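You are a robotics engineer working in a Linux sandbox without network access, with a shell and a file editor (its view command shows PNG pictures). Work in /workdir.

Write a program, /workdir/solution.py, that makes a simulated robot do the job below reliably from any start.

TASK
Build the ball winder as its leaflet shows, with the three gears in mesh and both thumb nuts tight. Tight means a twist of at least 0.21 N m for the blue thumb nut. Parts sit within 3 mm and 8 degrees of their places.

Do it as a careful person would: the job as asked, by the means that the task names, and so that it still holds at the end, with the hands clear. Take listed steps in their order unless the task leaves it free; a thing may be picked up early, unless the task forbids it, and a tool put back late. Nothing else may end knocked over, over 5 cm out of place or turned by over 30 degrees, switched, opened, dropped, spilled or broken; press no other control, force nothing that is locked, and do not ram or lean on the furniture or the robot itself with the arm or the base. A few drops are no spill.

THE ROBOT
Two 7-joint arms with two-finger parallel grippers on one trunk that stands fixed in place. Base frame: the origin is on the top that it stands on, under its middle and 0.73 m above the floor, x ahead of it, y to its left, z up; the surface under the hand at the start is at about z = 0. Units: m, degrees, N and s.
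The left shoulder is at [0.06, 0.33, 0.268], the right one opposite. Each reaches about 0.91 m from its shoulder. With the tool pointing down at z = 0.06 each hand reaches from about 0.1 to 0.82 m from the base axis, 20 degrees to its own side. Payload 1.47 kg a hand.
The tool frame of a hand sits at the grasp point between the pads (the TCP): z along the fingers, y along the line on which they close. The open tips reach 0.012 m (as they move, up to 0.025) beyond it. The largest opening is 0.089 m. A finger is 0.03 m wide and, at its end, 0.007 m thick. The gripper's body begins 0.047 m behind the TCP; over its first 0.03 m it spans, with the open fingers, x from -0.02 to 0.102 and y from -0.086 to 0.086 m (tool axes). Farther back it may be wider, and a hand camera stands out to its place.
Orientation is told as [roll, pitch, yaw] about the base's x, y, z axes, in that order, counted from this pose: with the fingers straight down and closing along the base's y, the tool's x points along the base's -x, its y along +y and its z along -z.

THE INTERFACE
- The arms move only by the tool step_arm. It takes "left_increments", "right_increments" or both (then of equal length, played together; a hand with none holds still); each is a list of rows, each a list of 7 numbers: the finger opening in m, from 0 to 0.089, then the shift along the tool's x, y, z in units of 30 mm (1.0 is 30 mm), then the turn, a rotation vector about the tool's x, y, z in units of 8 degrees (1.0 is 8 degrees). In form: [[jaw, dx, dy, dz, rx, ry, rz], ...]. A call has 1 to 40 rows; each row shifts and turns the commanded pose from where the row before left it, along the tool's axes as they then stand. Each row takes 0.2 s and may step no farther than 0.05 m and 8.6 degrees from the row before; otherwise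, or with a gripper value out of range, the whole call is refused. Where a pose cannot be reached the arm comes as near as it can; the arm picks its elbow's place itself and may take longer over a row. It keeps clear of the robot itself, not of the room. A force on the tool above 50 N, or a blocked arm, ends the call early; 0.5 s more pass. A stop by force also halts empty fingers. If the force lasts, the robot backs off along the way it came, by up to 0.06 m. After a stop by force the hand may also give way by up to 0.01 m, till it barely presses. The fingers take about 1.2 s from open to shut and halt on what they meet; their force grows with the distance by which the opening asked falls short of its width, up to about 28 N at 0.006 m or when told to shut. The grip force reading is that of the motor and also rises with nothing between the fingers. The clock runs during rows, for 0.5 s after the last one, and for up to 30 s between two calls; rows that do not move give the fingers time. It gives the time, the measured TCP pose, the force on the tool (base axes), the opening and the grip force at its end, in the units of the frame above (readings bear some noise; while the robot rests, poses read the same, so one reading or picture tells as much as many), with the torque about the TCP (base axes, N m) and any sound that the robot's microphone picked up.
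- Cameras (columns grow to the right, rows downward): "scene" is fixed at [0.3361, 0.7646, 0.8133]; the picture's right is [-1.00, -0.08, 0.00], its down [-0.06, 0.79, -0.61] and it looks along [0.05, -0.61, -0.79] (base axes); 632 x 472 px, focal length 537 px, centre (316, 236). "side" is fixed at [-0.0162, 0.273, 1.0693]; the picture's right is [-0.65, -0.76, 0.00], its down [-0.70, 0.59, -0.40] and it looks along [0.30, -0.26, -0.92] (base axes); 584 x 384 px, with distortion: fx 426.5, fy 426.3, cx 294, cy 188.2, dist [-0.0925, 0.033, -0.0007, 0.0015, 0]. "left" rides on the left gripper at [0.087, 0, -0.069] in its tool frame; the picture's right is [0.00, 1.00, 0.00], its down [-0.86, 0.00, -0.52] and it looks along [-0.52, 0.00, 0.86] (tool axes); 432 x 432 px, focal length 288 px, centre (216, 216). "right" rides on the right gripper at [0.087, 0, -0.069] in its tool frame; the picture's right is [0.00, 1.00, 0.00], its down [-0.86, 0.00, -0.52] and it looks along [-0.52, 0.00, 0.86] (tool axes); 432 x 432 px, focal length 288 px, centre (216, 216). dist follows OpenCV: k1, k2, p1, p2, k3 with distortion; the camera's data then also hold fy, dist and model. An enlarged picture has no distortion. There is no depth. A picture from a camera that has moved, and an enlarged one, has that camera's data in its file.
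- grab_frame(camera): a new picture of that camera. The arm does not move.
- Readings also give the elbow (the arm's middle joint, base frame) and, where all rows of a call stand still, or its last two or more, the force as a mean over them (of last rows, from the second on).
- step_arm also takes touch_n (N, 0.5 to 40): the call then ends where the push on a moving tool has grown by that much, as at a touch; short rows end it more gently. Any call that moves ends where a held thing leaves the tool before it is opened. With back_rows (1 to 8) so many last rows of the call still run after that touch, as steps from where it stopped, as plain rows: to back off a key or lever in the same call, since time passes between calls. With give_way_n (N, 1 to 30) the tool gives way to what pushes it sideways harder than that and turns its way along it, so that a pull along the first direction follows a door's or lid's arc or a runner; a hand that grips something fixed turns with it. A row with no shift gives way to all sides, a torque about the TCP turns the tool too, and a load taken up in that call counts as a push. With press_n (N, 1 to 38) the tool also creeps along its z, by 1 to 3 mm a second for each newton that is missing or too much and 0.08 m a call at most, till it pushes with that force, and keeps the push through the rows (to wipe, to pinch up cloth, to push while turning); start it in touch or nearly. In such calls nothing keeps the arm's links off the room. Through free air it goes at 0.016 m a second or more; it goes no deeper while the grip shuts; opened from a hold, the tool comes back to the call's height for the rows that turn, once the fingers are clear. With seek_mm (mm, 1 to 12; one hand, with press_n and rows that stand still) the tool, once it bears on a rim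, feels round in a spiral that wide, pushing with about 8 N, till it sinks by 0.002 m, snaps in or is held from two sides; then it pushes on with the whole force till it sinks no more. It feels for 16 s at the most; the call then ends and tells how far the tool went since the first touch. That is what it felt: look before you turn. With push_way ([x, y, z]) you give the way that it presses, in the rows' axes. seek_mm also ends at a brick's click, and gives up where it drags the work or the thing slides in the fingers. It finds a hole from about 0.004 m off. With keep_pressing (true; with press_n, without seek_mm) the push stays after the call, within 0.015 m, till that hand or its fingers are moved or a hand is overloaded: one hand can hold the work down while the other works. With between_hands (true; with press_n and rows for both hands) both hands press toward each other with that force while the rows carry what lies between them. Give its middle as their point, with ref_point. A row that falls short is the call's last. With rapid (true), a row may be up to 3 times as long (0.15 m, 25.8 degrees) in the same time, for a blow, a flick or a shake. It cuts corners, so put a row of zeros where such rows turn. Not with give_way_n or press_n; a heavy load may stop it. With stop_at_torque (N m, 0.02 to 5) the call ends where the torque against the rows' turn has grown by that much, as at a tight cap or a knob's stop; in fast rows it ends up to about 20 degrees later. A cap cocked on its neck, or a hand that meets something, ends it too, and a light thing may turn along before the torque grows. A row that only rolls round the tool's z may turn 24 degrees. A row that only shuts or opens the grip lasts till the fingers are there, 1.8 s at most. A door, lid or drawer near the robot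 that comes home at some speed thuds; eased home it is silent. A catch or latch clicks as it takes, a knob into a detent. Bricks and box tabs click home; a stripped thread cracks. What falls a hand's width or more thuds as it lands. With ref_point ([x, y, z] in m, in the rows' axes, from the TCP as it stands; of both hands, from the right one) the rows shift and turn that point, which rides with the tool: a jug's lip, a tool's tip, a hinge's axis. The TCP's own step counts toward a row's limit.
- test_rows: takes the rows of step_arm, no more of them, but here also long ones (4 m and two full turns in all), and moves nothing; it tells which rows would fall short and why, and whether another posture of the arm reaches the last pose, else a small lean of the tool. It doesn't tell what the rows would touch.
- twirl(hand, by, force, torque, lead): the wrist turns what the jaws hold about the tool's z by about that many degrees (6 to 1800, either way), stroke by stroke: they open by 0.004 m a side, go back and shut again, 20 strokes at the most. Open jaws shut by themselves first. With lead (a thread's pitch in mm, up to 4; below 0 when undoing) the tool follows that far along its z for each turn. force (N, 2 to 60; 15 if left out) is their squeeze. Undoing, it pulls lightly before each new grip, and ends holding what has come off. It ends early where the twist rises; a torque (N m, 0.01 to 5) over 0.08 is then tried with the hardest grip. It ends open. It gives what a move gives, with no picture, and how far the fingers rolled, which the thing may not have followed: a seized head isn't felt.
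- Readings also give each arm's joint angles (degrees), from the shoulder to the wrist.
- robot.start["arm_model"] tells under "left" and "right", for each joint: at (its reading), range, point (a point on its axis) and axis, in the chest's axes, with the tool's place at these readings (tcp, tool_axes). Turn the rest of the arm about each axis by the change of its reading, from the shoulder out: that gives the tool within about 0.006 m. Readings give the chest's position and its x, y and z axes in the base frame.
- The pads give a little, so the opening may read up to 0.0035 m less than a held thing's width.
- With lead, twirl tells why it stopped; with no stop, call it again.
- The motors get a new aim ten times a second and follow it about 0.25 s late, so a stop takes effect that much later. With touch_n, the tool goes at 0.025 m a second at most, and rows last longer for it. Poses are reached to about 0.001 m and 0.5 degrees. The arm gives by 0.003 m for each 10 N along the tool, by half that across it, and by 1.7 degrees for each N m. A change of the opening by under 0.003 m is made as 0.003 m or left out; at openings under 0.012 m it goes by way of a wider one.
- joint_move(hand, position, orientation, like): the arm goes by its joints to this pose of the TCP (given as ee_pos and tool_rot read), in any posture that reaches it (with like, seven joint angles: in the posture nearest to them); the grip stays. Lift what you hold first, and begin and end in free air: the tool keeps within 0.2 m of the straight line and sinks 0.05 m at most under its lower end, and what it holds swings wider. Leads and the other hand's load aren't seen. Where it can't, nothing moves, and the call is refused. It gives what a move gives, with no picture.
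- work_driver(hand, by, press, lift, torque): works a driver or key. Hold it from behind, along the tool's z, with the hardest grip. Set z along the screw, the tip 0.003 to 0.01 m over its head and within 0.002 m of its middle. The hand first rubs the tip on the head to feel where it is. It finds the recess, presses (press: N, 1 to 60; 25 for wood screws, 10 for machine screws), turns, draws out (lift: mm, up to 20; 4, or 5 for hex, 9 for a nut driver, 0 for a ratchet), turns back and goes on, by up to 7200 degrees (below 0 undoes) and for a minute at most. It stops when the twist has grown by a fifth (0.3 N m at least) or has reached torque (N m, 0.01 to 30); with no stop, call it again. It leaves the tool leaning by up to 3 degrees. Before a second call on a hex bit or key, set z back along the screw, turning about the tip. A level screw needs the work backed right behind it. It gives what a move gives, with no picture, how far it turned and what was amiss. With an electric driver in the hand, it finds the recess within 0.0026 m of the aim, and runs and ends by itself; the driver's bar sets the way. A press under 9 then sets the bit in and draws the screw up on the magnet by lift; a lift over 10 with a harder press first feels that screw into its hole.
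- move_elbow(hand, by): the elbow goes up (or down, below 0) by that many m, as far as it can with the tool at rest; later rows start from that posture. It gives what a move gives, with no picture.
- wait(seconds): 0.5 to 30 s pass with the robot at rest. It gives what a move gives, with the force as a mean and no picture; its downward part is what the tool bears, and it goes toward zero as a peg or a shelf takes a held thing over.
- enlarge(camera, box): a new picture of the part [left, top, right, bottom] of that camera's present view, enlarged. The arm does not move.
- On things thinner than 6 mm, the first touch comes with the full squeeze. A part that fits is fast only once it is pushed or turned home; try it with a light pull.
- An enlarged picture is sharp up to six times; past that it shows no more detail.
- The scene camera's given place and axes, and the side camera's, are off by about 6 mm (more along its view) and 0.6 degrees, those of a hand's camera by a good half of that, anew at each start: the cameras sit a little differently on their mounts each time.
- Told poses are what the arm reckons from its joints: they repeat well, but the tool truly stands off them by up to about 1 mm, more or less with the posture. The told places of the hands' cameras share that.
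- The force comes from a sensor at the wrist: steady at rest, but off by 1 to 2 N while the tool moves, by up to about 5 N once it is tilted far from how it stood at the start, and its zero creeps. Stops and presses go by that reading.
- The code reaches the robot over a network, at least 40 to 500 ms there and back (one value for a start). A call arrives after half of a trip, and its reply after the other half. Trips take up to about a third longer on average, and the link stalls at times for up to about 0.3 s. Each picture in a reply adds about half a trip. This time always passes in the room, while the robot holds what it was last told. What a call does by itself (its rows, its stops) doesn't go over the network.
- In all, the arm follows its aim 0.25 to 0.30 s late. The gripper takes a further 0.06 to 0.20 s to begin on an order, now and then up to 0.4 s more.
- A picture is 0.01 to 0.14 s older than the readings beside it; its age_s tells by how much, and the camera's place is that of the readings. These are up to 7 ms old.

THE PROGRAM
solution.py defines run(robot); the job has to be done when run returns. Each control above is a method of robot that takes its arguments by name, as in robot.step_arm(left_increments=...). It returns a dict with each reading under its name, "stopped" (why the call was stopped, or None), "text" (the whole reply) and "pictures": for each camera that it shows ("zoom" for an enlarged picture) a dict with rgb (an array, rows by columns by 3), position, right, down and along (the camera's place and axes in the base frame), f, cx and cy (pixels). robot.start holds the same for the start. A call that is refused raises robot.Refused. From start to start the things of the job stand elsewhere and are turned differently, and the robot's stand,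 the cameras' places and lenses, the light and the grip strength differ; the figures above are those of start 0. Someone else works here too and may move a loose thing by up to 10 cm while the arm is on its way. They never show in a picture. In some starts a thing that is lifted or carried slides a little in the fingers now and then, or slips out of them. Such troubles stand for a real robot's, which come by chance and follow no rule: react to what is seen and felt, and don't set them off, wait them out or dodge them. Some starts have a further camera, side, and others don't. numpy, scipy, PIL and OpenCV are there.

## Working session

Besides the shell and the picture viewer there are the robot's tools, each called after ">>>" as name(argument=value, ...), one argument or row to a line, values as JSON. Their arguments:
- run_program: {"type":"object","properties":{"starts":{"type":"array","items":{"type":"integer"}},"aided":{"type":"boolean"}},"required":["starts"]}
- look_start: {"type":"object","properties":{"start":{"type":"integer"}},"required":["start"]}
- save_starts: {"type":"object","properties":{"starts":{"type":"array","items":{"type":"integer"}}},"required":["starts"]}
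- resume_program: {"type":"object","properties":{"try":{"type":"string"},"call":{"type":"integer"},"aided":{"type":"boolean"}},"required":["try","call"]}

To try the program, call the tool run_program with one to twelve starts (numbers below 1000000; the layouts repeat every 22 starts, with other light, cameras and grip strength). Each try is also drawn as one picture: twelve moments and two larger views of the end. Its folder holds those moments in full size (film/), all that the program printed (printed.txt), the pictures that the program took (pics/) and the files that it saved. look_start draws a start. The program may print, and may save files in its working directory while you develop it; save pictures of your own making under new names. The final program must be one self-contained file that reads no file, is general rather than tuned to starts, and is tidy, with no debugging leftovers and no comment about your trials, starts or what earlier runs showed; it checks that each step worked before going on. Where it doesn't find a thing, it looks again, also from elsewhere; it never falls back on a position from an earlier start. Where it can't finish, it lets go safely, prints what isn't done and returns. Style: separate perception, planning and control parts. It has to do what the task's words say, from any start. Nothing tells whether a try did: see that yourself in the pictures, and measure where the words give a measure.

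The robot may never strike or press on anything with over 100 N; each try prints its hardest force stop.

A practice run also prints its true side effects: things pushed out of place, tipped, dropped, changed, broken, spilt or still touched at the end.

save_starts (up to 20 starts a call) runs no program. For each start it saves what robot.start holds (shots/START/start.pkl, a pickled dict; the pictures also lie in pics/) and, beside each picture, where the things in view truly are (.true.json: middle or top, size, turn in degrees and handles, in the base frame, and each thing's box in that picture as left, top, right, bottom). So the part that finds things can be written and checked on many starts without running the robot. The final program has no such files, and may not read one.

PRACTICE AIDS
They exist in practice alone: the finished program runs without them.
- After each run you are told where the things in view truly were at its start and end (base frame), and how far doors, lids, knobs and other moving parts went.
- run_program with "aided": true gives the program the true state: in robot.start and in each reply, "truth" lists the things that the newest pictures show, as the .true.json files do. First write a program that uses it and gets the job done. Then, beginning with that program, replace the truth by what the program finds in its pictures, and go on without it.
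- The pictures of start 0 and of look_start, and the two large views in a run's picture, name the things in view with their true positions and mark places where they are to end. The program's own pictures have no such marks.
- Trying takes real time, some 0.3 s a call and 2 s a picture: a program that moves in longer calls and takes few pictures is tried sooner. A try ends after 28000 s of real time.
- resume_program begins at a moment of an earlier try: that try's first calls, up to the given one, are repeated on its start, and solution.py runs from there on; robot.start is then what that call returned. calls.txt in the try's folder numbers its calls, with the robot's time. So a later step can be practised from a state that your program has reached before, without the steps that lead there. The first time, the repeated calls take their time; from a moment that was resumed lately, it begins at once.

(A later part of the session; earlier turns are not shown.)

```bash
cd /workdir/dev; cat src/54_route.py src/56_grips.py
```

```text
CENTRE_POLE = ((-250, 70), (-45, 45), (0, 900))


class Space:
    """Where one arm may go, with the other arm standing as it does."""
    TRAVEL_GAP = 14 * MM
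    LINK_GAP = 12 * MM
    MOST_BEND = 159         # of the elbow

    def __init__(self, arm, blocks, other_arm, other_joints, barred=(), leeway=0.0):
        self.arm, self.barred = arm, barred
        others = [Block(make_pose(centre), (0, 0, 0), False, radius) for centre, radius
                  in zip(other_arm.balls(other_joints)[0], BALL_RADII + 8 * MM)]
        columns = [drum(r, 0, top, *a.shoulder[:2] / MM)
                   for a in (arm, other_arm) for r, top in ((69, 18), (60, 270))]
        self.obstacles = Obstacles([*blocks, slab(*CENTRE_POLE), *others, *columns[2:], *columns[:2]])
        self.obstacles.padding -= leeway

    def bars(self, tool):
        """Whether the tool has come to grief at much the same pose."""
        return any(distance(tool[:3, 3], pose[:3, 3]) < 12 * MM
                   and np.linalg.norm(tool[:3, :3] - pose[:3, :3]) < 0.5 for pose in self.barred)

    def link_gaps(self, joints, cloud=None):
        """The least gap of the arm's links to anything, its own hand and load too, for many postures."""
        balls = self.arm.balls(joints)
        links = BALL_LINKS < 6
        gaps = self.obstacles.distances(balls[:, links].reshape(-1, 3))
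        gaps = gaps.reshape(len(balls), links.sum(), -1) - BALL_RADII[links, None]
        gaps[:, BALL_LINKS[links] < 2, -2:] = 1
        i, j = BALL_PAIRS
        own = np.linalg.norm(balls[:, i] - balls[:, j], axis=2) - BALL_RADII[i] - BALL_RADII[j]
        least = np.minimum(gaps.min((1, 2)), own.min(1) + 8 * MM)
        if cloud is not None:
            upper, tools = BALL_LINKS < 3, self.arm.tools(joints)
            centres = (balls[:, upper] - tools[:, None, :3, 3]) @ tools[:, :3, :3]
            spans = cdist(centres.reshape(-1, 3), cloud.coarse).min(1).reshape(len(balls), -1)
            least = np.minimum(least, (spans - BALL_RADII[upper]).min(1) - 8 * MM)
        return least

    def postures(self, tool, near=None, step=2.0):
        """Clear postures for a tool pose with their costs, the most comfortable first."""
        joints = self.arm.postures(tool, step)
        joints = joints[joints[:, 3] < self.MOST_BEND]
        if len(joints) == 0:
            return joints, np.zeros(0)
        gaps = self.link_gaps(joints)
        joints, gaps = joints[gaps > self.LINK_GAP], gaps[gaps > self.LINK_GAP]
        elbows = self.arm.links(joints)[1]
        cost = (np.maximum(0, 1 - self.arm.slack(joints) / 22) ** 2 * 3
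                + np.maximum(0, 1 - gaps / (50 * MM)) ** 2 * 3
                + np.maximum(0, 1 - np.abs(joints[:, 5]) / 25) ** 2
                + np.maximum(0, 1 - joints[:, 3] / 50) ** 2 * 3
                + np.maximum(0, (joints[:, 3] - 146) / 7) ** 2
                + np.maximum(0, (np.abs(joints[:, 4]) - 75) / 35) ** 2
                + np.maximum(0, 0.5 - elbows[:, 2]) * 2
                + (joints[:, 2] / 150) ** 2 + (joints[:, 4] / 150) ** 2)
        if near is not None:
            cost = cost + np.linalg.norm(joints - near, axis=1) / 150
        order = np.argsort(cost)
        return joints[order], cost[order]

    def follow(self, joints, tools, cloud=None, checked=0):
        """Postures that carry on smoothly from these joints through the poses, or None."""
        path = [joints]
        for tool in tools:
            options = self.arm.postures(tool, step=1.0)
            if len(options) == 0:
                return None
            change = np.linalg.norm(options - path[-1], axis=1)
            if change.min() > 60:
                return None
            path.append(options[change.argmin()])
        path = np.array(path[checked:])
        if self.link_gaps(path, cloud).min() < self.LINK_GAP or self.arm.slack(path).min() < 4:
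            return None
        return path

    def sight_gap(self, joints, eye, target, size):
        """By how much the view of a thing of this radius misses everything else."""
        shares = np.linspace(0.1, 1 - size / distance(eye, target), 16)
        points = eye + shares[:, None] * (target - eye)
        links = BALL_LINKS < 5
        own = np.linalg.norm(points[:, None] - self.arm.balls(joints)[0, links], axis=2) - BALL_RADII[links]
        gaps = np.minimum(self.obstacles.distances(points).min(1), own.min(1))
        return float((gaps - size * shares).min())

    def passable(self, start, end, cloud, gap, link_gap):
        count = int(np.abs(end - start).max() / 2.5) + 2
        joints = start + np.linspace(0, 1, count)[:, None] * (end - start)
        return (self.link_gaps(joints, cloud).min() >= link_gap
                and self.obstacles.clearance(cloud, self.arm.tools(joints), gap) >= gap)

    def route(self, start, end, cloud, tries=400):
        """Postures to pass through, joint by joint in straight lines, or None."""
        if self.obstacles.clearance(cloud, self.arm.tools(start)) < 0:
            free = self._way_out(start, cloud)
            rest = free is not None and self.route(free, end, cloud, tries)
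            return [free] + rest if rest else None
        ends = np.array([start, end])
        gap = min(self.TRAVEL_GAP, 0.8 * self.obstacles.clearance(cloud, self.arm.tools(ends)))
        link_gap = min(self.LINK_GAP, self.link_gaps(ends, cloud).min() - 2 * MM)
        if gap < 0:
            return None

        def passable(a, b):
            return self.passable(a, b, cloud, gap, link_gap)

        if passable(start, end):
            return [end]
        for rise in (0.04, 0.08, 0.13, 0.2):
            raised = [self.follow(q, [shifted(self.arm.tools(q)[0], rise * k * EZ) for k in (0.5, 1)])
                      for q in ends]
            if raised[0] is not None and raised[1] is not None:
                path = [start, raised[0][-1], raised[1][-1], end]
                if all(passable(a, b) for a, b in zip(path, path[1:])):
                    return self._shortened(path, passable)
        path = self._grow_trees(start, end, passable, tries)
        return path and self._shortened(path, passable)

    def _way_out(self, joints, cloud):
        """The nearest posture with some room round the hand, for a hand that starts without."""
        for reach, way in itertools.product((0.02, 0.04, 0.07), (EZ, EY, -EY, EX, -EX)):
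            path = self.follow(joints, [shifted(self.arm.tools(joints)[0], reach * way)], checked=1)
            if path is not None and self.obstacles.clearance(cloud, self.arm.tools(path[-1])) > 8 * MM:
                return path[-1]
        return None

    def _grow_trees(self, start, end, passable, tries):
        random = np.random.default_rng(0)
        trees = [[(start, None)], [(end, None)]]

        def extend(tree, goal, reach):
            node = min(tree, key=lambda n: distance(n[0], goal))
            step = goal - node[0]
            joints = node[0] + step * min(1, reach / max(np.linalg.norm(step), 1e-9))
            if passable(node[0], joints):
                tree.append((joints, node))
                return tree[-1]
            return None

        def branch(node):
            return [] if node is None else [node[0]] + branch(node[1])

        for attempt in range(tries):
            blend = start + random.random() * (end - start)
            goal = blend + random.normal(0, 20 + attempt / 8, 7)
            goal = np.clip(goal, self.arm.limits[:, 0] + 5, self.arm.limits[:, 1] - 5)
            side = attempt % 2
            grown = extend(trees[side], goal, 45)
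            met = grown and extend(trees[1 - side], grown[0], 1e6)
            if met:
                path = branch(grown)[::-1] + branch(met)[1:]
                return path[::-1] if side else path
        return None

    @staticmethod
    def _shortened(path, passable):
        short, i = [], 0
        while i < len(path) - 1:
            i = next((j for j in range(len(path) - 1, i + 1, -1) if passable(path[i], path[j])), i + 1)
            short.append(path[i])
        return short


SAFE_LEVEL = 0.16       # the hands and their loads travel above this
JAW_PLAY = 10 * MM      # how much wider than a part the fingers stand as they come and go
MOST_LEAN = 66.0        # how far the fingers may lean from straight down at a part
LEAST_GAP = 0.9 * MM    # between a hand and anything that it passes
EASY, NEVER = 5.0, float("inf")     # costs of a hand's pose


def jaw_cloud(opening):
    return hand_cloud(int(round(opening / MM)))


@functools.cache
def part_points(kind):
    return surface_points(kind.shape.solids, 5 * MM)


def loaded_cloud(kind, in_hand, width):
    return Cloud(np.vstack([jaw_cloud(width).fine, apply(in_hand, part_points(kind))]))


def centred(in_hand):
    """A part's pose in the tool's frame, with its axis put midway between the pads."""
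    axis = in_hand[:3, 2]
    return make_pose(in_hand[:3, 3] * [1, 0, 1], swing(axis, axis * [1, 0, 1]) @ in_hand[:3, :3])


@dataclass(eq=False)
class Grip:
    """A way to hold a part: the tool's pose in the part's frame, and the turns about z that suit it."""
    tool: np.ndarray
    width: float
    azimuths: list
    cost: float

    def at(self, azimuth):
        return make_pose(matrix=turn(EZ, azimuth)) @ self.tool


def pad_contact(in_part, hold):
    """How many mm of the part's axis, within a hold, lie between the pads."""
    axis = apply(inverse(in_part), np.outer(np.arange(hold.bottom, hold.top, 0.5), EZ) * MM)
    depth = tip_reach(hold.width * MM) - axis[:, 2]
    return 0.5 * np.sum((np.abs(axis[:, 0]) < 14 * MM) & (depth > 0) & (depth < 39 * MM))


def tool_poses_on(hold, pitch, inset):
    """Tool poses, in the part's frame, that lay the pads across a hold at this pitch to its axis.

    With no inset the axis runs through the pads' middle line.  Otherwise it passes that far inside
    their leading corner, for a low part, or (below zero) their other corner, for one that lies.
    """
    if abs(pitch) > 90:
        upended = turned(np.eye(4), turn(EY, 180), (hold.bottom + hold.top) / 2 * MM * EZ)
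        return [upended @ tool for tool in tool_poses_on(hold, wrap(pitch + 180), inset)]
    matrix = tool_down(0, pitch)
    leading = np.array([np.sign(-matrix[2, 0]) * 16 * MM, 0, tip_reach((hold.width - 3) * MM)])
    corner = leading * [np.sign(inset), 1, 1]
    crossing = corner - abs(inset or 8) * MM * np.sign(corner)
    overhang = 20 if abs(pitch) > 70 or inset < 0 else 0
    return [make_pose([-matrix[0] @ crossing, 0, lowest * MM - matrix[2] @ leading], matrix)
            for lowest in np.arange(hold.bottom + 1.5 - overhang, hold.top - 4, 2 if inset < 0 else 4)]


@functools.cache
def grips_for(kind, pitch, lying):
    """The best few grips on a kind of part with the fingers at this pitch to its axis."""
    sole = slab((-500, 500), (-500, 500), (-100, kind.body.low[2] / MM))
    insets = [0] + [7, 5, 3.5] * (20 < abs(pitch) < 160) + [-6, -4.5, -3.5] * (lying and 20 < abs(pitch) < 160)
    grips = []
    for hold, inset in itertools.product(kind.holds, insets):
        own = Obstacles(kind.blocks + [sole] * (inset < 0 and abs(pitch) < MOST_LEAN))
        width, found = hold.width * MM, []
        for tool in tool_poses_on(hold, pitch, inset):
            length = pad_contact(tool, hold)
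            cost = min(abs(pitch) / 40, 2) ** 1.5 + 3 * max(0, 1 - length / 18) ** 2 + abs(inset and 2 / inset)
            grip = Grip(tool, width, [], cost + hold.cost)
            if length >= min(6, 0.6 * (hold.top - hold.bottom)):
                for azimuth in hold.azimuths if kind.period else hold.azimuths[:1]:
                    if min(own.clearance(jaw_cloud(width + play), grip.at(azimuth), 3 * MM)
                           for play in (4 * MM, JAW_PLAY)) > LEAST_GAP:
                        grip.azimuths += [azimuth] if kind.period else hold.azimuths
            found += [grip] * bool(grip.azimuths)
        grips += sorted(found, key=lambda g: g.cost)[:2 if inset else 3]
    return grips


def grips_between(kind, tilt, new_tilt, steepest=180):
    """The grips that can take a part from one tilt to another, the firmest and most upright first."""
    pitches = [pitch for pitch in range(-165, 181, 15) if abs(pitch) <= steepest
               and max(abs(abs(pitch) - tilt), abs(abs(pitch) - new_tilt)) < MOST_LEAN]
    lying = max(tilt, new_tilt) > 60
    return sorted((grip for pitch in pitches for grip in grips_for(kind, pitch, lying)), key=lambda g: g.cost)


def between(poses, step=10 * MM):
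    """The poses along straight lines through some poses of one orientation."""
    line = [poses[0]]
    for a, b in zip(poses, poses[1:]):
        count = int(distance(a[:3, 3], b[:3, 3]) / step) + 1
        line += [shifted(a, (b - a)[:3, 3] * k / count) for k in range(1, count + 1)]
    return line


def aloft(space, tool, cloud):
    """The pose above this one from which a hand can travel; it shuns tall things nearby."""
    tool = shifted(tool, max(0, SAFE_LEVEL - apply(tool, cloud.coarse)[:, 2].min()) * EZ)
    for _ in range(8):
        if space.obstacles.clearance(cloud, tool) >= 18 * MM:
            break
        steps = [shifted(tool, way * MM) for way in (15 * EZ, 8 * EX, -8 * EX, 8 * EY, -8 * EY)]
        tool = max(steps, key=lambda pose: space.obstacles.clearance(cloud, pose, 18 * MM))
    return tool


@dataclass
class Visit:
    """How a hand comes down to where it grips or lets go, and how it leaves."""
    posture: np.ndarray     # at the start of the way in
    high: np.ndarray
    near: np.ndarray
    contact: np.ndarray
    lift: np.ndarray
    part_pose: np.ndarray


class Site:
    """Where a part is taken up or set down; it may have any of several poses there.

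    With the part the hand comes or goes along the lift, and without it along its fingers.
    """

    def __init__(self, space, kind, poses, lift, taking):
        self.space, self.kind, self.poses, self.lift, self.taking = space, kind, poses, lift, taking
        self._costs = {}

    @staticmethod
    def _key(tool, width):
        return width, *np.round(tool[:3, :3].ravel() * 7), *np.round(tool[:3, 3] / MM)

    def _cost(self, tool, width):
        key = self._key(tool, width)
        if key not in self._costs:
            self._costs[key] = self._rate(tool, width)
        return self._costs[key]

    def _rate(self, tool, width):
        """What it costs in comfort of the arm, room round the hand, lean, and the camera's view."""
        lean, obstacles = angle_between(tool[:3, 2], -EZ), self.space.obstacles
        if lean > MOST_LEAN or self.space.bars(tool) or any(
                obstacles.clearance(jaw_cloud(opening), tool, 2 * MM) < LEAST_GAP
                for opening in (width - MM, width + JAW_PLAY)):
            return NEVER
        gap = obstacles.clearance(jaw_cloud(width + JAW_PLAY), shifted(tool, 9 * MM * EZ), 10 * MM)
        sight = apply(tool, np.linspace(CAMERA_IN_TOOL[:3, 3], 0, 8))
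        blind = obstacles.distances(np.vstack([sight[:-2], sight + self.lift])).min() < 4 * MM
        glance = max(0, angle_between(tool[:3, :3] @ CAMERA_IN_TOOL[:3, 2], -EZ) - 35) * (not self.taking)
        return (min(self.space.postures(tool, step=5)[1], default=NEVER) + 3 * (1 - gap / (10 * MM)) ** 2
                + (lean / 50) ** 2 + (2 if self.taking else 5) * blind + min(glance / 20, 1.6) ** 2)

    def ranked(self, in_part, width):
        costs = [self._cost(pose @ in_part, width) for pose in self.poses]
        return [(costs[i], self.poses[i]) for i in np.argsort(costs) if costs[i] < NEVER]

    def estimate(self, in_part, width):
        return min((cost for cost, _ in self.ranked(in_part, width)), default=NEVER)

    def visit(self, in_part, width):
        """The easiest clear way in and out, or None."""
        for _, pose in self.ranked(in_part, width)[:6]:
            if visit := self._visit(pose, in_part, width):
                return visit
            self._costs[self._key(pose @ in_part, width)] = NEVER
        return None

    def _visit(self, pose, in_part, width):
        space, contact = self.space, pose @ in_part
        empty, loaded = jaw_cloud(width + JAW_PLAY), loaded_cloud(self.kind, inverse(in_part), width)
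        withdrawn, lifted = withdrawal(self.kind, pose, contact, width), shifted(contact, self.lift)
        empty_way = [contact, withdrawn, aloft(space, withdrawn, empty)]
        loaded_way = [contact, lifted, aloft(space, lifted, loaded)]
        own = Obstacles([block.at(pose) for block in self.kind.blocks])
        checks = [(space.obstacles, empty, empty_way), (space.obstacles, jaw_cloud(width), loaded_way[:2]),
                  (space.obstacles, loaded, loaded_way[1:]), (own, empty, empty_way[0 if self.taking else 1:])]
        if any(things.clearance(cloud, between(way), 2 * MM) < 0.9 * LEAST_GAP for things, cloud, way in checks):
            return None
        for joints in space.postures(contact)[0][:40:4]:
            bare = space.follow(joints, between(empty_way, 40 * MM)[1:])
            laden = bare is not None and space.follow(joints, between(loaded_way, 40 * MM)[1:], loaded)
            if bare is not None and laden is not None:
                path, (_, near, high) = (bare, empty_way) if self.taking else (laden, loaded_way)
                return Visit(path[-1], high, near, contact, self.lift, pose)
        return None


def pick_site(space, part):
    """The site of a part as it rests: it is lifted off the ground, or drawn along its axis off a pin."""
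    things = space.obstacles
    sunk = -things.distances(part.outline, slice(len(GROUND_BLOCKS))).min()
    pose, lift = shifted(part.pose, np.clip(sunk, 0, 3 * MM) * EZ), 30 * MM * EZ
    if part.tilt < 35 and things.distances(apply(pose, np.outer([3, 8, 13], EZ) * MM)).min() < -MM:
        lifts = [height * MM * pose[:3, 2] for height in range(30, 80, 10)]
        points = apply(pose, part_points(part.kind))
        lift = next((way for way in lifts if things.distances(points + way).min() > 6 * MM), lifts[-1])
    return Site(space, part.kind, [pose], lift, True)


def withdrawal(kind, pose, contact, width):
    """The tool drawn back along its fingers till their tips are clear of a part."""
    points = apply(inverse(contact) @ pose, part_points(kind))
    ahead = points[np.abs(points[:, 0]) < 22 * MM, 2].min()
    return contact @ make_pose(-np.clip(tip_reach(width) + 10 * MM - ahead, 20 * MM, 75 * MM) * EZ)


@dataclass
class Seat:
    """Where a part goes: poses that are all as good, and how far above them it meets its pin or hole."""
    poses: list
    entry: float
    axis: np.ndarray

    @property
    def tilt(self):
        return angle_between(self.poses[0][:3, 2], EZ)

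    def site(self, space, kind):
        return Site(space, kind, self.poses, self.axis * (self.entry + 12 * MM), False)


def resting_seat(kind, spot, tilt, toward=0.0):
    """A seat on bare ground, with the part's axis tilted this much toward a heading."""
    poses = []
    for spin in range(0, 360, 90 if tilt and kind.period and not kind.teeth else 15):
        matrix = turn(EZ, toward) @ turn(EY, tilt) @ turn(EZ, spin)
        offset = np.append((matrix @ kind.shape.middle)[:2], (kind.shape.corners @ matrix[2]).min())
        poses.append(make_pose(spot - offset, matrix))
    return Seat(poses, 15 * MM, EZ)


def resting_seats(kind, spots, tilt):
    return [resting_seat(kind, spot, tilt, toward)
            for spot in spots for toward in (range(0, 360, 45) if tilt else [0])]


def standing_seats(kind, spots):
    """Seats from which a part ends up standing: upright, leaning, or leaning just clear of the mat."""
    foot = kind.shape.corners[kind.shape.corners[:, 2] < MM, 0].max()
    lean = min(np.degrees(np.arctan2(foot, kind.shape.middle[2])) / 2, 18)
    return [seat for tilt, fall in ((0, 0), (lean, 0), (lean, 12 * MM)) if kind.stands
            for seat in resting_seats(kind, [spot + fall * EZ for spot in spots], tilt)]


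def seat_as_held(kind, spot, in_hand, width):
    """A seat on bare ground for a part in whatever way it hangs from upright fingers."""
    poses, points = [], loaded_cloud(kind, in_hand, width).fine
    for yaw in range(0, 360, 30):
        tool = tool_down(yaw)
        poses.append(make_pose(spot + (2 * MM - (points @ tool[2]).min()) * EZ, tool) @ centred(in_hand))
    return Seat(poses, 15 * MM, EZ)


def free_spots(bench, part, count=3):
    """Places on the mat with room to set a part down and take it up again, the best first."""
    grid = np.array(list(itertools.product(np.arange(-0.1, 0.15, 0.02), np.arange(-0.36, 0.37, 0.02), [0])))
    spots = apply(bench.base, grid) * [1, 1, 0] + MAT_LEVEL * EZ
    things = Obstacles(bench.blocks(part)[len(GROUND_BLOCKS):])
    room = np.min([things.distances(spots + height * EZ).min(1) for height in (0.01, 0.05, 0.1)], axis=0)
    merit = (np.minimum(room, 0.06 + part.kind.shape.reach) - 0.08 * np.abs(spots[:, 0] - 0.36)
             - 0.015 * np.linalg.norm(spots - part.middle, axis=1))
    merit[room < part.kind.shape.reach + 8 * MM] = -NEVER
    chosen = []
    while len(chosen) < count and merit.max() > -NEVER:
        chosen.append(spots[merit.argmax()])
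        merit[np.linalg.norm(spots - chosen[-1], axis=1) < 0.09] = -NEVER
    return chosen


@dataclass
class Transfer:
    """A part, the hand and grip that take it, and the seat that they take it to."""
    part: Part
    hand: str
    in_part: np.ndarray
    width: float
    pick: Visit
    seat: Seat
    cost: float


class Errand:
    """Plans the moves of one part from where it lies, given each hand's space.

    Ways to take the part up that cost more than the limit are left out.
    """

    def __init__(self, spaces, part):
        self.spaces, self.part, self.limit = spaces, part, NEVER
        self.picks = {hand: pick_site(space, part) for hand, space in spaces.items()}
        self._takes = {}

    def takes(self, grip, hand):
        """The azimuths at which a hand may take the part up with a grip, and what each costs."""
        costs = {azimuth: self.picks[hand].estimate(grip.at(azimuth), grip.width)
                 for azimuth in self._takes.get((grip, hand), grip.azimuths)}
        self._takes[grip, hand] = {azimuth: cost for azimuth, cost in costs.items() if cost < NEVER}
        return self._takes[grip, hand]

    def to(self, seat, steepest=180):
        """The best transfer straight to a seat, or None."""
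        kind, best = self.part.kind, None
        places = {hand: seat.site(space, kind) for hand, space in self.spaces.items()}
        for grip, hand in itertools.product(grips_between(kind, self.part.tilt, seat.tilt, steepest), HANDS):
            if best and best.cost < grip.cost + 3 and hand == HANDS[0]:
                break
            options = [(cost + grip.cost + places[hand].estimate(grip.at(azimuth), grip.width), azimuth)
                       for azimuth, cost in self.takes(grip, hand).items() if cost < self.limit]
            for cost, azimuth in sorted(options)[:5]:
                if cost >= (best.cost if best else NEVER):
                    break
                visit = self.picks[hand].visit(grip.at(azimuth), grip.width)
                if visit and places[hand].visit(grip.at(azimuth), grip.width):
                    best = Transfer(self.part, hand, grip.at(azimuth), grip.width, visit, seat, cost)
        return best

    def to_stand(self, spots):
        """A transfer that leaves the part standing at one of the spots, or None."""
        return next(filter(None, map(self.to, standing_seats(self.part.kind, spots))), None)

    def by_way_of(self, spots, seat, steepest):
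        """The first transfer of a way to a seat that leads over one of the spots, or None."""
        def leads_on(pose):
            return Errand(self.spaces, Part(kind, pose)).to(seat, steepest)

        kind = self.part.kind
        footings = [spot for spot in spots if kind.stands and leads_on(resting_seat(kind, spot, 0).poses[0])]
        if transfer := self.to_stand(footings):
            return transfer
        for tilt in sorted(kind.lies, key=lambda tilt: abs(tilt - self.part.tilt)):
            for transfer in itertools.islice(filter(None, map(self.to, resting_seats(kind, spots, tilt))), 8):
                pose = transfer.seat.poses[0]
                if leads_on(pose) or Errand(self.spaces, Part(kind, pose)).to_stand(footings[:1]):
                    return transfer
        return None


def camera_over(target, reach, yaw, tilt):
    """The tool's pose with its camera this far from a target, tilted this much from straight down."""
    matrix = tool_down(yaw, 31.2 - tilt)
    camera = make_pose(matrix=matrix) @ CAMERA_IN_TOOL
    return make_pose(target - reach * camera[:3, 2] - camera[:3, 3], matrix)


def viewpoints(space, joints, cloud, target, size, seen_from=()):
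    """Postures at travelling height that show a target well from a new side, the best first."""
    options = []
    for tilt, yaw in itertools.product((15, 32, 48), range(-180, 180, 30)):
        tools = (camera_over(target, reach, yaw, tilt) for reach in np.arange(0.18, 0.5, 0.015))
        tool = next((t for t in tools if apply(t, cloud.coarse)[:, 2].min() > SAFE_LEVEL), None)
        if tool is not None and space.obstacles.clearance(cloud, tool) > 15 * MM:
            postures, costs = space.postures(tool, joints, step=5)
            if len(postures):
                eye = (tool @ CAMERA_IN_TOOL)[:3, 3]
                hidden = max(0, -space.sight_gap(postures[0], eye, target, size)) / (3 * MM)
                alike = sum(max(0, 55 - angle_between(eye - target, other - target)) / 10 for other in seen_from)
                options.append((costs[0] + abs(tilt - 36) / 20 + hidden + alike, postures[0]))
    return [posture for _, posture in sorted(options, key=lambda option: option[0])]
```

```bash
cd /workdir/dev; cat src/58_seats.py src/70_hand.py
```

```text
FACING = -90.0      # the heading, on the base, of the crank gear's and the spool head's x axes


def on_base(x, y, z, spin=0.0):
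    return make_pose(np.array([x, y, z]) * MM, turn(EZ, spin))


def look_alikes(kind, pose):
    """The pose with every turn about its axis that looks the same."""
    return [spun(pose, a) for a in np.arange(0, 359, kind.period or 15)]


def nearest(poses, pose):
    return min(poses, key=lambda other: np.linalg.norm(other - pose))


def meshing(kind, pose, partner):
    """The pose turned as little as it takes for this gear's gap to face the partner's tooth."""
    toward = heading(pose[:3, 3] - partner.pose[:3, 3])
    phase = (toward - heading(partner.pose[:3, 0])) * partner.kind.teeth / 360
    wanted = toward + 180 - (0.5 - phase) * 360 / kind.teeth
    return spun(pose, wrap(wanted - heading(pose[:3, 0]), 360 / kind.teeth))


@dataclass
class Step:
    """One part of the leaflet: where it sits on the base or, if it has one, on its host."""
    title: str
    kind: Kind
    pose: np.ndarray
    entry: float            # mm above its seat at which it meets its pin or hole
    host: Kind = None
    partner: Kind = None    # the gear that it meshes with
    fall: float = 0.0       # mm above its seat at which it is let go, where the fingers have no room
    home: float = 1.5       # mm above its seat to which a push must at least bring it
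    axle: tuple = None      # the axle round which it turns, if it must end up FACING the right way
    twist: float = 12.0     # how far it may be turned from the way that it was to go on

    def mate(self, bench):
        """The fitted part whose turn matters to this one, if there is one."""
        return next(iter(bench.of_kind(self.host or self.partner, "fitted")), None)

    def seat(self, bench):
        pose = (self.mate(bench).pose if self.host else bench.base) @ self.pose
        if self.partner:
            pose = meshing(self.kind, pose, self.mate(bench))
        if self.kind is HEAD:
            pose = min((spun(pose, a) for a in SQUARE), key=lambda p: p[:3, 0] @ bench.base[:3, 1])
        pose = pose @ make_pose(self.fall * MM * EZ)
        return Seat(look_alikes(self.kind, pose), (self.entry - self.fall) * MM, pose[:3, 2])

    def seated(self, home, seen):
        """The home pose turned as the part was seen to be, or None if the part does not sit there."""
        off = inverse(home) @ seen
        spin = wrap(heading(off[:3, 0]), self.kind.period) if self.kind.period else 0.0
        if np.linalg.norm(off[:3, 3]) > 2.5 * MM or angle_between(off[:3, 2], EZ) > 4 or abs(spin) > self.twist:
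            return None
        return spun(home, spin)


STEPS = [
    Step("bush on the spool axle", BUSH, on_base(*SPOOL_AXLE[:2], 0), SPOOL_AXLE[2]),
    Step("bush on the idler axle", BUSH, on_base(*IDLER_AXLE[:2], 0), IDLER_AXLE[2]),
    Step("bush on the crank axle", BUSH, on_base(*CRANK_AXLE[:2], 0), CRANK_AXLE[2]),
    Step("crank gear", CRANK_GEAR, on_base(*CRANK_AXLE[:2], 4, FACING), 42.4, axle=CRANK_AXLE, twist=2.5),
    Step("idler gear", IDLER, on_base(*IDLER_AXLE[:2], 4), 42.4, partner=CRANK_GEAR),
    Step("spool gear", SPOOL_GEAR, on_base(*SPOOL_AXLE[:2], 4), 26, partner=IDLER),
    Step("washer on the idler axle", WASHER, on_base(*IDLER_AXLE[:2], 30), 16.4, fall=2, home=3),
    Step("washer on the crank axle", WASHER, on_base(*CRANK_AXLE[:2], 30), 16.4, fall=2, home=3),
    Step("thumb nut on the idler axle", NUT, on_base(*IDLER_AXLE[:2], 33), 13.4, home=8.5),
    Step("thumb nut on the crank axle", NUT, on_base(*CRANK_AXLE[:2], 33), 13.4, home=8.5),
    Step("crank grip", CRANK_GRIP, PIN_ON_CRANK, 40, host=CRANK_GEAR, axle=CRANK_AXLE),
    Step("spool head", HEAD, on_base(0, 0, 16.2), 11.5, host=SPOOL_GEAR, axle=SPOOL_AXLE),
    Step("spool disc", DISC, PIN_ON_HEAD, 57.7, host=HEAD, axle=SPOOL_AXLE),
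    Step("winding spool", SPOOL, PIN_ON_HEAD @ on_base(0, 0, 19.6), 38.1, host=HEAD, axle=SPOOL_AXLE),
    Step("inner tension post", POST, on_base(*POST_HOLES[1], -15), 15),
    Step("outer tension post", POST, on_base(*POST_HOLES[0], -15), 15),
    Step("yarn guide", GUIDE, on_base(*GUIDE_HOLE, -15, 90), 15),
]


# =============================================================================
# CONTROL
# =============================================================================

OPEN, SHUT = 0.089, 0.0
ROW_SECONDS = 0.2
FIXTURES = [(Shape([lathe((0, 66), (14, 66), count=16), lathe((0, 52), (270, 52), count=16)], spacing=0.05),
             make_pose([0.06, side * 0.33, 0])) for side in (1, -1)]
FIXTURES.append((Shape([box(*CENTRE_POLE)], spacing=0.2), np.eye(4)))


class Trouble(Exception):
    """A step did not go as planned."""


class Impasse(Exception):
    """The job cannot go on."""


class Refusal(Trouble):
    """The robot would not carry out a call."""


class Dropped(Trouble):
    """A part left the fingers."""


@dataclass
class Load:
    """A part between the fingers, with its pose in the tool's frame."""
    part: Part
    in_hand: np.ndarray
    width: float


class Rig:
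    """The robot with its latest readings, and the bench that it works at."""

    def __init__(self, robot):
        self.robot, self.readings = robot, dict(robot.start)
        self.bench = Bench()
        trace('start', {}, robot.start); CALLS[0] = 0  #DBG
        self.hands = {name: Hand(self, name) for name in HANDS}

    def call(self, control, **arguments):
        try:
            reply = getattr(self.robot, control)(**arguments)
        except self.robot.Refused as refusal:
            trace('refused', arguments, dict(text=str(refusal))); CALLS[0] -= 1; note('REFUSED', control, refusal)  #DBG
            raise Refusal(f"{control} refused: {refusal}") from refusal
        if "left_ee_pos" in reply:
            self.readings = reply
        trace(control, arguments, reply)  #DBG
        return reply


class Hand:
    """One arm with its gripper and camera."""

    def __init__(self, rig, name):
        self.rig, self.name, self.bench = rig, name, rig.bench
        start = rig.robot.start
        self.arm = Arm(start["arm_model"][name], np.array(start["chest position"]))
        self.side = np.sign(self.arm.shoulder[1])
        self.optics = Optics()
        self.jaw, self.load = OPEN, None
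        self.barred = []                            # tool poses at which something went wrong
        self.aim, self.steady = self.tool, True     # the commanded pose, and whether the arm has come to rest

    def reading(self, key):
        return np.array(self.rig.readings[f"{self.name}_{key}"], float)

    @property
    def other(self):
        return next(hand for hand in self.rig.hands.values() if hand is not self)

    @property
    def tool(self):
        matrix = Rotation.from_euler("xyz", self.reading("tool_rot"), degrees=True).as_matrix()
        return make_pose(self.reading("ee_pos"), matrix @ TOOL_DOWN)

    @property
    def joints(self):
        return self.reading("joint angles")

    @property
    def opening(self):
        return float(self.reading("opening"))

    @property
    def force(self):
        return self.reading("contact_force")

    @property
    def held(self):
        """The pose of the part between the fingers."""
        return self.tool @ self.load.in_hand

    @property
    def cloud(self):
        load = self.load
        return loaded_cloud(load.part.kind, load.in_hand, load.width) if load else jaw_cloud(self.opening)

    def parking(self):
        """The posture in which this arm waits, out of the other's way."""
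        tool = make_pose([0.3, 0.38 * self.side, 0.38], tool_down(0, 10))
        return self.airspace().postures(tool)[0][0]

    def space(self, *without, leeway=0.0):
        """Where this hand may work once the other arm is parked."""
        return Space(self.arm, self.bench.blocks(*without), self.other.arm, self.other.parking, self.barred, leeway)

    def visit(self, seat):
        """A way to bring the load to a seat, if need be with less room than was planned, or None."""
        load = self.load
        sites = (seat.site(self.space(leeway=leeway), load.part.kind) for leeway in (0, 1.5 * MM))
        return next(filter(None, (site.visit(inverse(centred(load.in_hand)), load.width) for site in sites)), None)

    def airspace(self):
        """Where this hand may travel: above all that could stand on the bench."""
        level = SAFE_LEVEL - (25 if self.bench.parts else 8) * MM
        blanket = slab((-1000, 1000), (-1000, 1000), (-200, level / MM))
        return Space(self.arm, self.bench.blocks() + [blanket], self.other.arm, self.other.joints)

    @contextlib.contextmanager
    def venture(self, tool):
        """If the way to this pose leads into trouble, later plans shun it."""
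        self.barred.append(tool)
        yield
        self.barred.pop()

    # ---- moves

    def move(self, control, aim, **arguments):
        """Call a control that moves this hand toward an aim.  Returns why it was stopped, if it was."""
        stopped = self.rig.call(control, **arguments)["stopped"]
        self.steady = False
        self.aim = self.tool if stopped or aim is None else aim
        if self.load and self.jaw == SHUT and self.opening < self.load.width - 6 * MM:
            part, self.load = self.load.part, None
            self.bench.lose(part, apply(self.tool, [0, 0, 0.02]))
            raise Dropped(f"the {part.kind.name} slipped from the fingers")
        return stopped

    def step(self, poses, **options):
        """One row of step_arm to each of the poses."""
        rows = []
        for before, after in zip([self.aim, *poses], poses):
            change = inverse(before) @ after
            rows.append([float(v) for v in (self.jaw, *change[:3, 3] / 0.03, *np.degrees(rotvec(change[:3, :3])) / 8)])
        return self.move("step_arm", poses[-1], **{f"{self.name}_increments": rows}, **options)

    def line_to(self, goal, speed, turn_speed=30.0):
        """A pose for each row of a straight move, at these speeds per second."""
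        shift, spin = (goal - self.aim)[:3, 3], rotvec(goal[:3, :3] @ self.aim[:3, :3].T)
        seconds = max(np.linalg.norm(shift) / speed, np.degrees(np.linalg.norm(spin)) / turn_speed)
        count = int(np.clip(np.ceil(seconds / ROW_SECONDS), 1, 40))
        return [make_pose(self.aim[:3, 3] + share * shift, rotation(share * spin) @ self.aim[:3, :3])
                for share in np.arange(1, count + 1) / count]

    def miss(self, goal):
        """How far the tool is from a pose, counting a turn by what it does 3 cm away."""
        change = inverse(self.tool) @ goal
        return float(np.linalg.norm(change[:3, 3]) + 0.03 * np.linalg.norm(rotvec(change[:3, :3])))

    def glide(self, goal, speed=0.1, within=1.8 * MM):
        """Go straight to a pose through free air."""
        for _ in range(2):
            stopped = self.step(self.line_to(goal, speed))
            if stopped:
                raise Trouble(f"the {self.name} hand was stopped: {stopped}")
            if self.miss(goal) > within:
                self.come_to_rest()
            if self.miss(goal) <= within:
                return
            note('MISS', mm((self.tool - goal)[:3, 3]))  #DBG
            self.aim = self.tool
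        if self.miss(goal) > within + 2 * MM:
            raise Trouble(f"the {self.name} hand falls short of its goal")

    def feel(self, direction, steps, touch):
        """Go along a direction, a row for each step, till the push grows by touch newtons."""
        start, direction = self.aim, unit(direction)
        stopped = self.step([shifted(start, way * direction) for way in np.cumsum(steps)], touch_n=touch)
        if stopped and "row's line" in stopped:
            self.aim = shifted(start, direction * ((self.tool - start)[:3, 3] @ direction))
        return stopped

    def press(self, direction, force, **options):
        """Push along a direction with so many newtons, and ease off again."""
        way = (self.aim[:3, :3].T @ direction).tolist()
        self.step([self.aim] * 5, press_n=force, push_way=way, **options)
        note('   pressed', fmt(self.tool), self.force, self.rig.readings['stopped'])  #DBG
        self.hop(self.joints, self.tool)
        note('   eased', fmt(self.tool), self.force, self.rig.readings['stopped'])  #DBG

    def set_jaw(self, opening):
        self.jaw = min(opening, OPEN)
        self.step([self.aim])

    def hop(self, joints, tool=None):
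        tool = self.arm.tools(joints)[0] if tool is None else tool
        angles = Rotation.from_matrix(tool[:3, :3] @ TOOL_DOWN).as_euler("xyz", degrees=True)
        return self.move("joint_move", tool, hand=self.name, position=tool[:3, 3].tolist(),
                         orientation=angles.tolist(), like=joints.tolist())

    def sweep(self, goal, most=60.0):
        """Go to a posture along a straight line of the joints, in hops of so many degrees at most."""
        start = self.joints
        count = int(np.abs(goal - start).max() / most) + 1
        for share in np.arange(1, count + 1) / count:
            try:
                stopped = self.hop(start + share * (goal - start))
            except Refusal:
                if most < 20:
                    raise
                return self.sweep(goal, most / 2)
            if stopped:
                self.hop(start + (share - 1 / count) * (goal - start))
                raise Trouble(f"the {self.name} arm was stopped: {stopped}")
            if np.abs(self.joints - start - share * (goal - start)).max() > 10: note('POSTURE', np.round(start + share * (goal - start)), np.round(self.joints))  #DBG

    def rise(self):
        """Go straight up to travelling height."""
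        high = aloft(self.space(), self.aim, self.cloud)
        if self.miss(high) > 5 * MM:
            self.glide(high, within=10 * MM)

    def travel(self, posture):
        if np.abs(posture - self.joints).max() > 1:
            path = self.airspace().route(self.joints, posture, self.cloud)
            if path is None:
                raise Trouble(f"no way for the {self.name} arm")
            for waypoint in path:
                self.sweep(waypoint)

    def park(self):
        if np.abs(self.parking - self.joints).max() > 8:
            self.travel(self.parking)

    # ---- pictures

    def screens(self):
        """The robot's own pieces that may stand before this hand's camera."""
        screens = [(finger_shape(int(self.opening / MM)), self.tool)] + FIXTURES
        for hand, links in ((self, BALL_LINKS < 5), (self.other, BALL_LINKS < 7)):
            screens += [(ball_shape(int(radius / MM)), make_pose(centre))
                        for centre, radius in zip(hand.arm.balls(hand.joints)[0, links], BALL_RADII[links])]
        return screens

    def come_to_rest(self):
        if not self.steady:
            self.rig.call("wait", seconds=0.6)
            self.steady = True

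    def picture(self):
        self.come_to_rest()
        reply = self.rig.call("grab_frame", camera=self.name)
        return View(reply["pictures"][self.name], self.optics, self.screens())

    def close_up(self, points, margin=8 * MM):
        """An enlarged picture that takes in these points and a margin round them."""
        self.come_to_rest()
        local = apply(inverse(self.tool @ CAMERA_IN_TOOL @ self.optics.mount_error), points)
        pixels = 216 + 288 * local[:, :2] / np.maximum(local[:, 2:], 0.01)
        low, high = np.clip(pixels.min(0), 0, 432), np.clip(pixels.max(0), 0, 432)
        side = int(max((high - low).max() + 2 * 288 * margin / max(local[:, 2].mean(), 0.01), 72))
        if side > 380:
            return self.picture()
        left, top = (int(v) for v in np.clip((low + high - side) / 2, 0, 432 - side))
        reply = self.rig.call("enlarge", camera=self.name, box=[left, top, left + side, top + side])
        return View(reply["pictures"]["zoom"], self.optics, self.screens())
```

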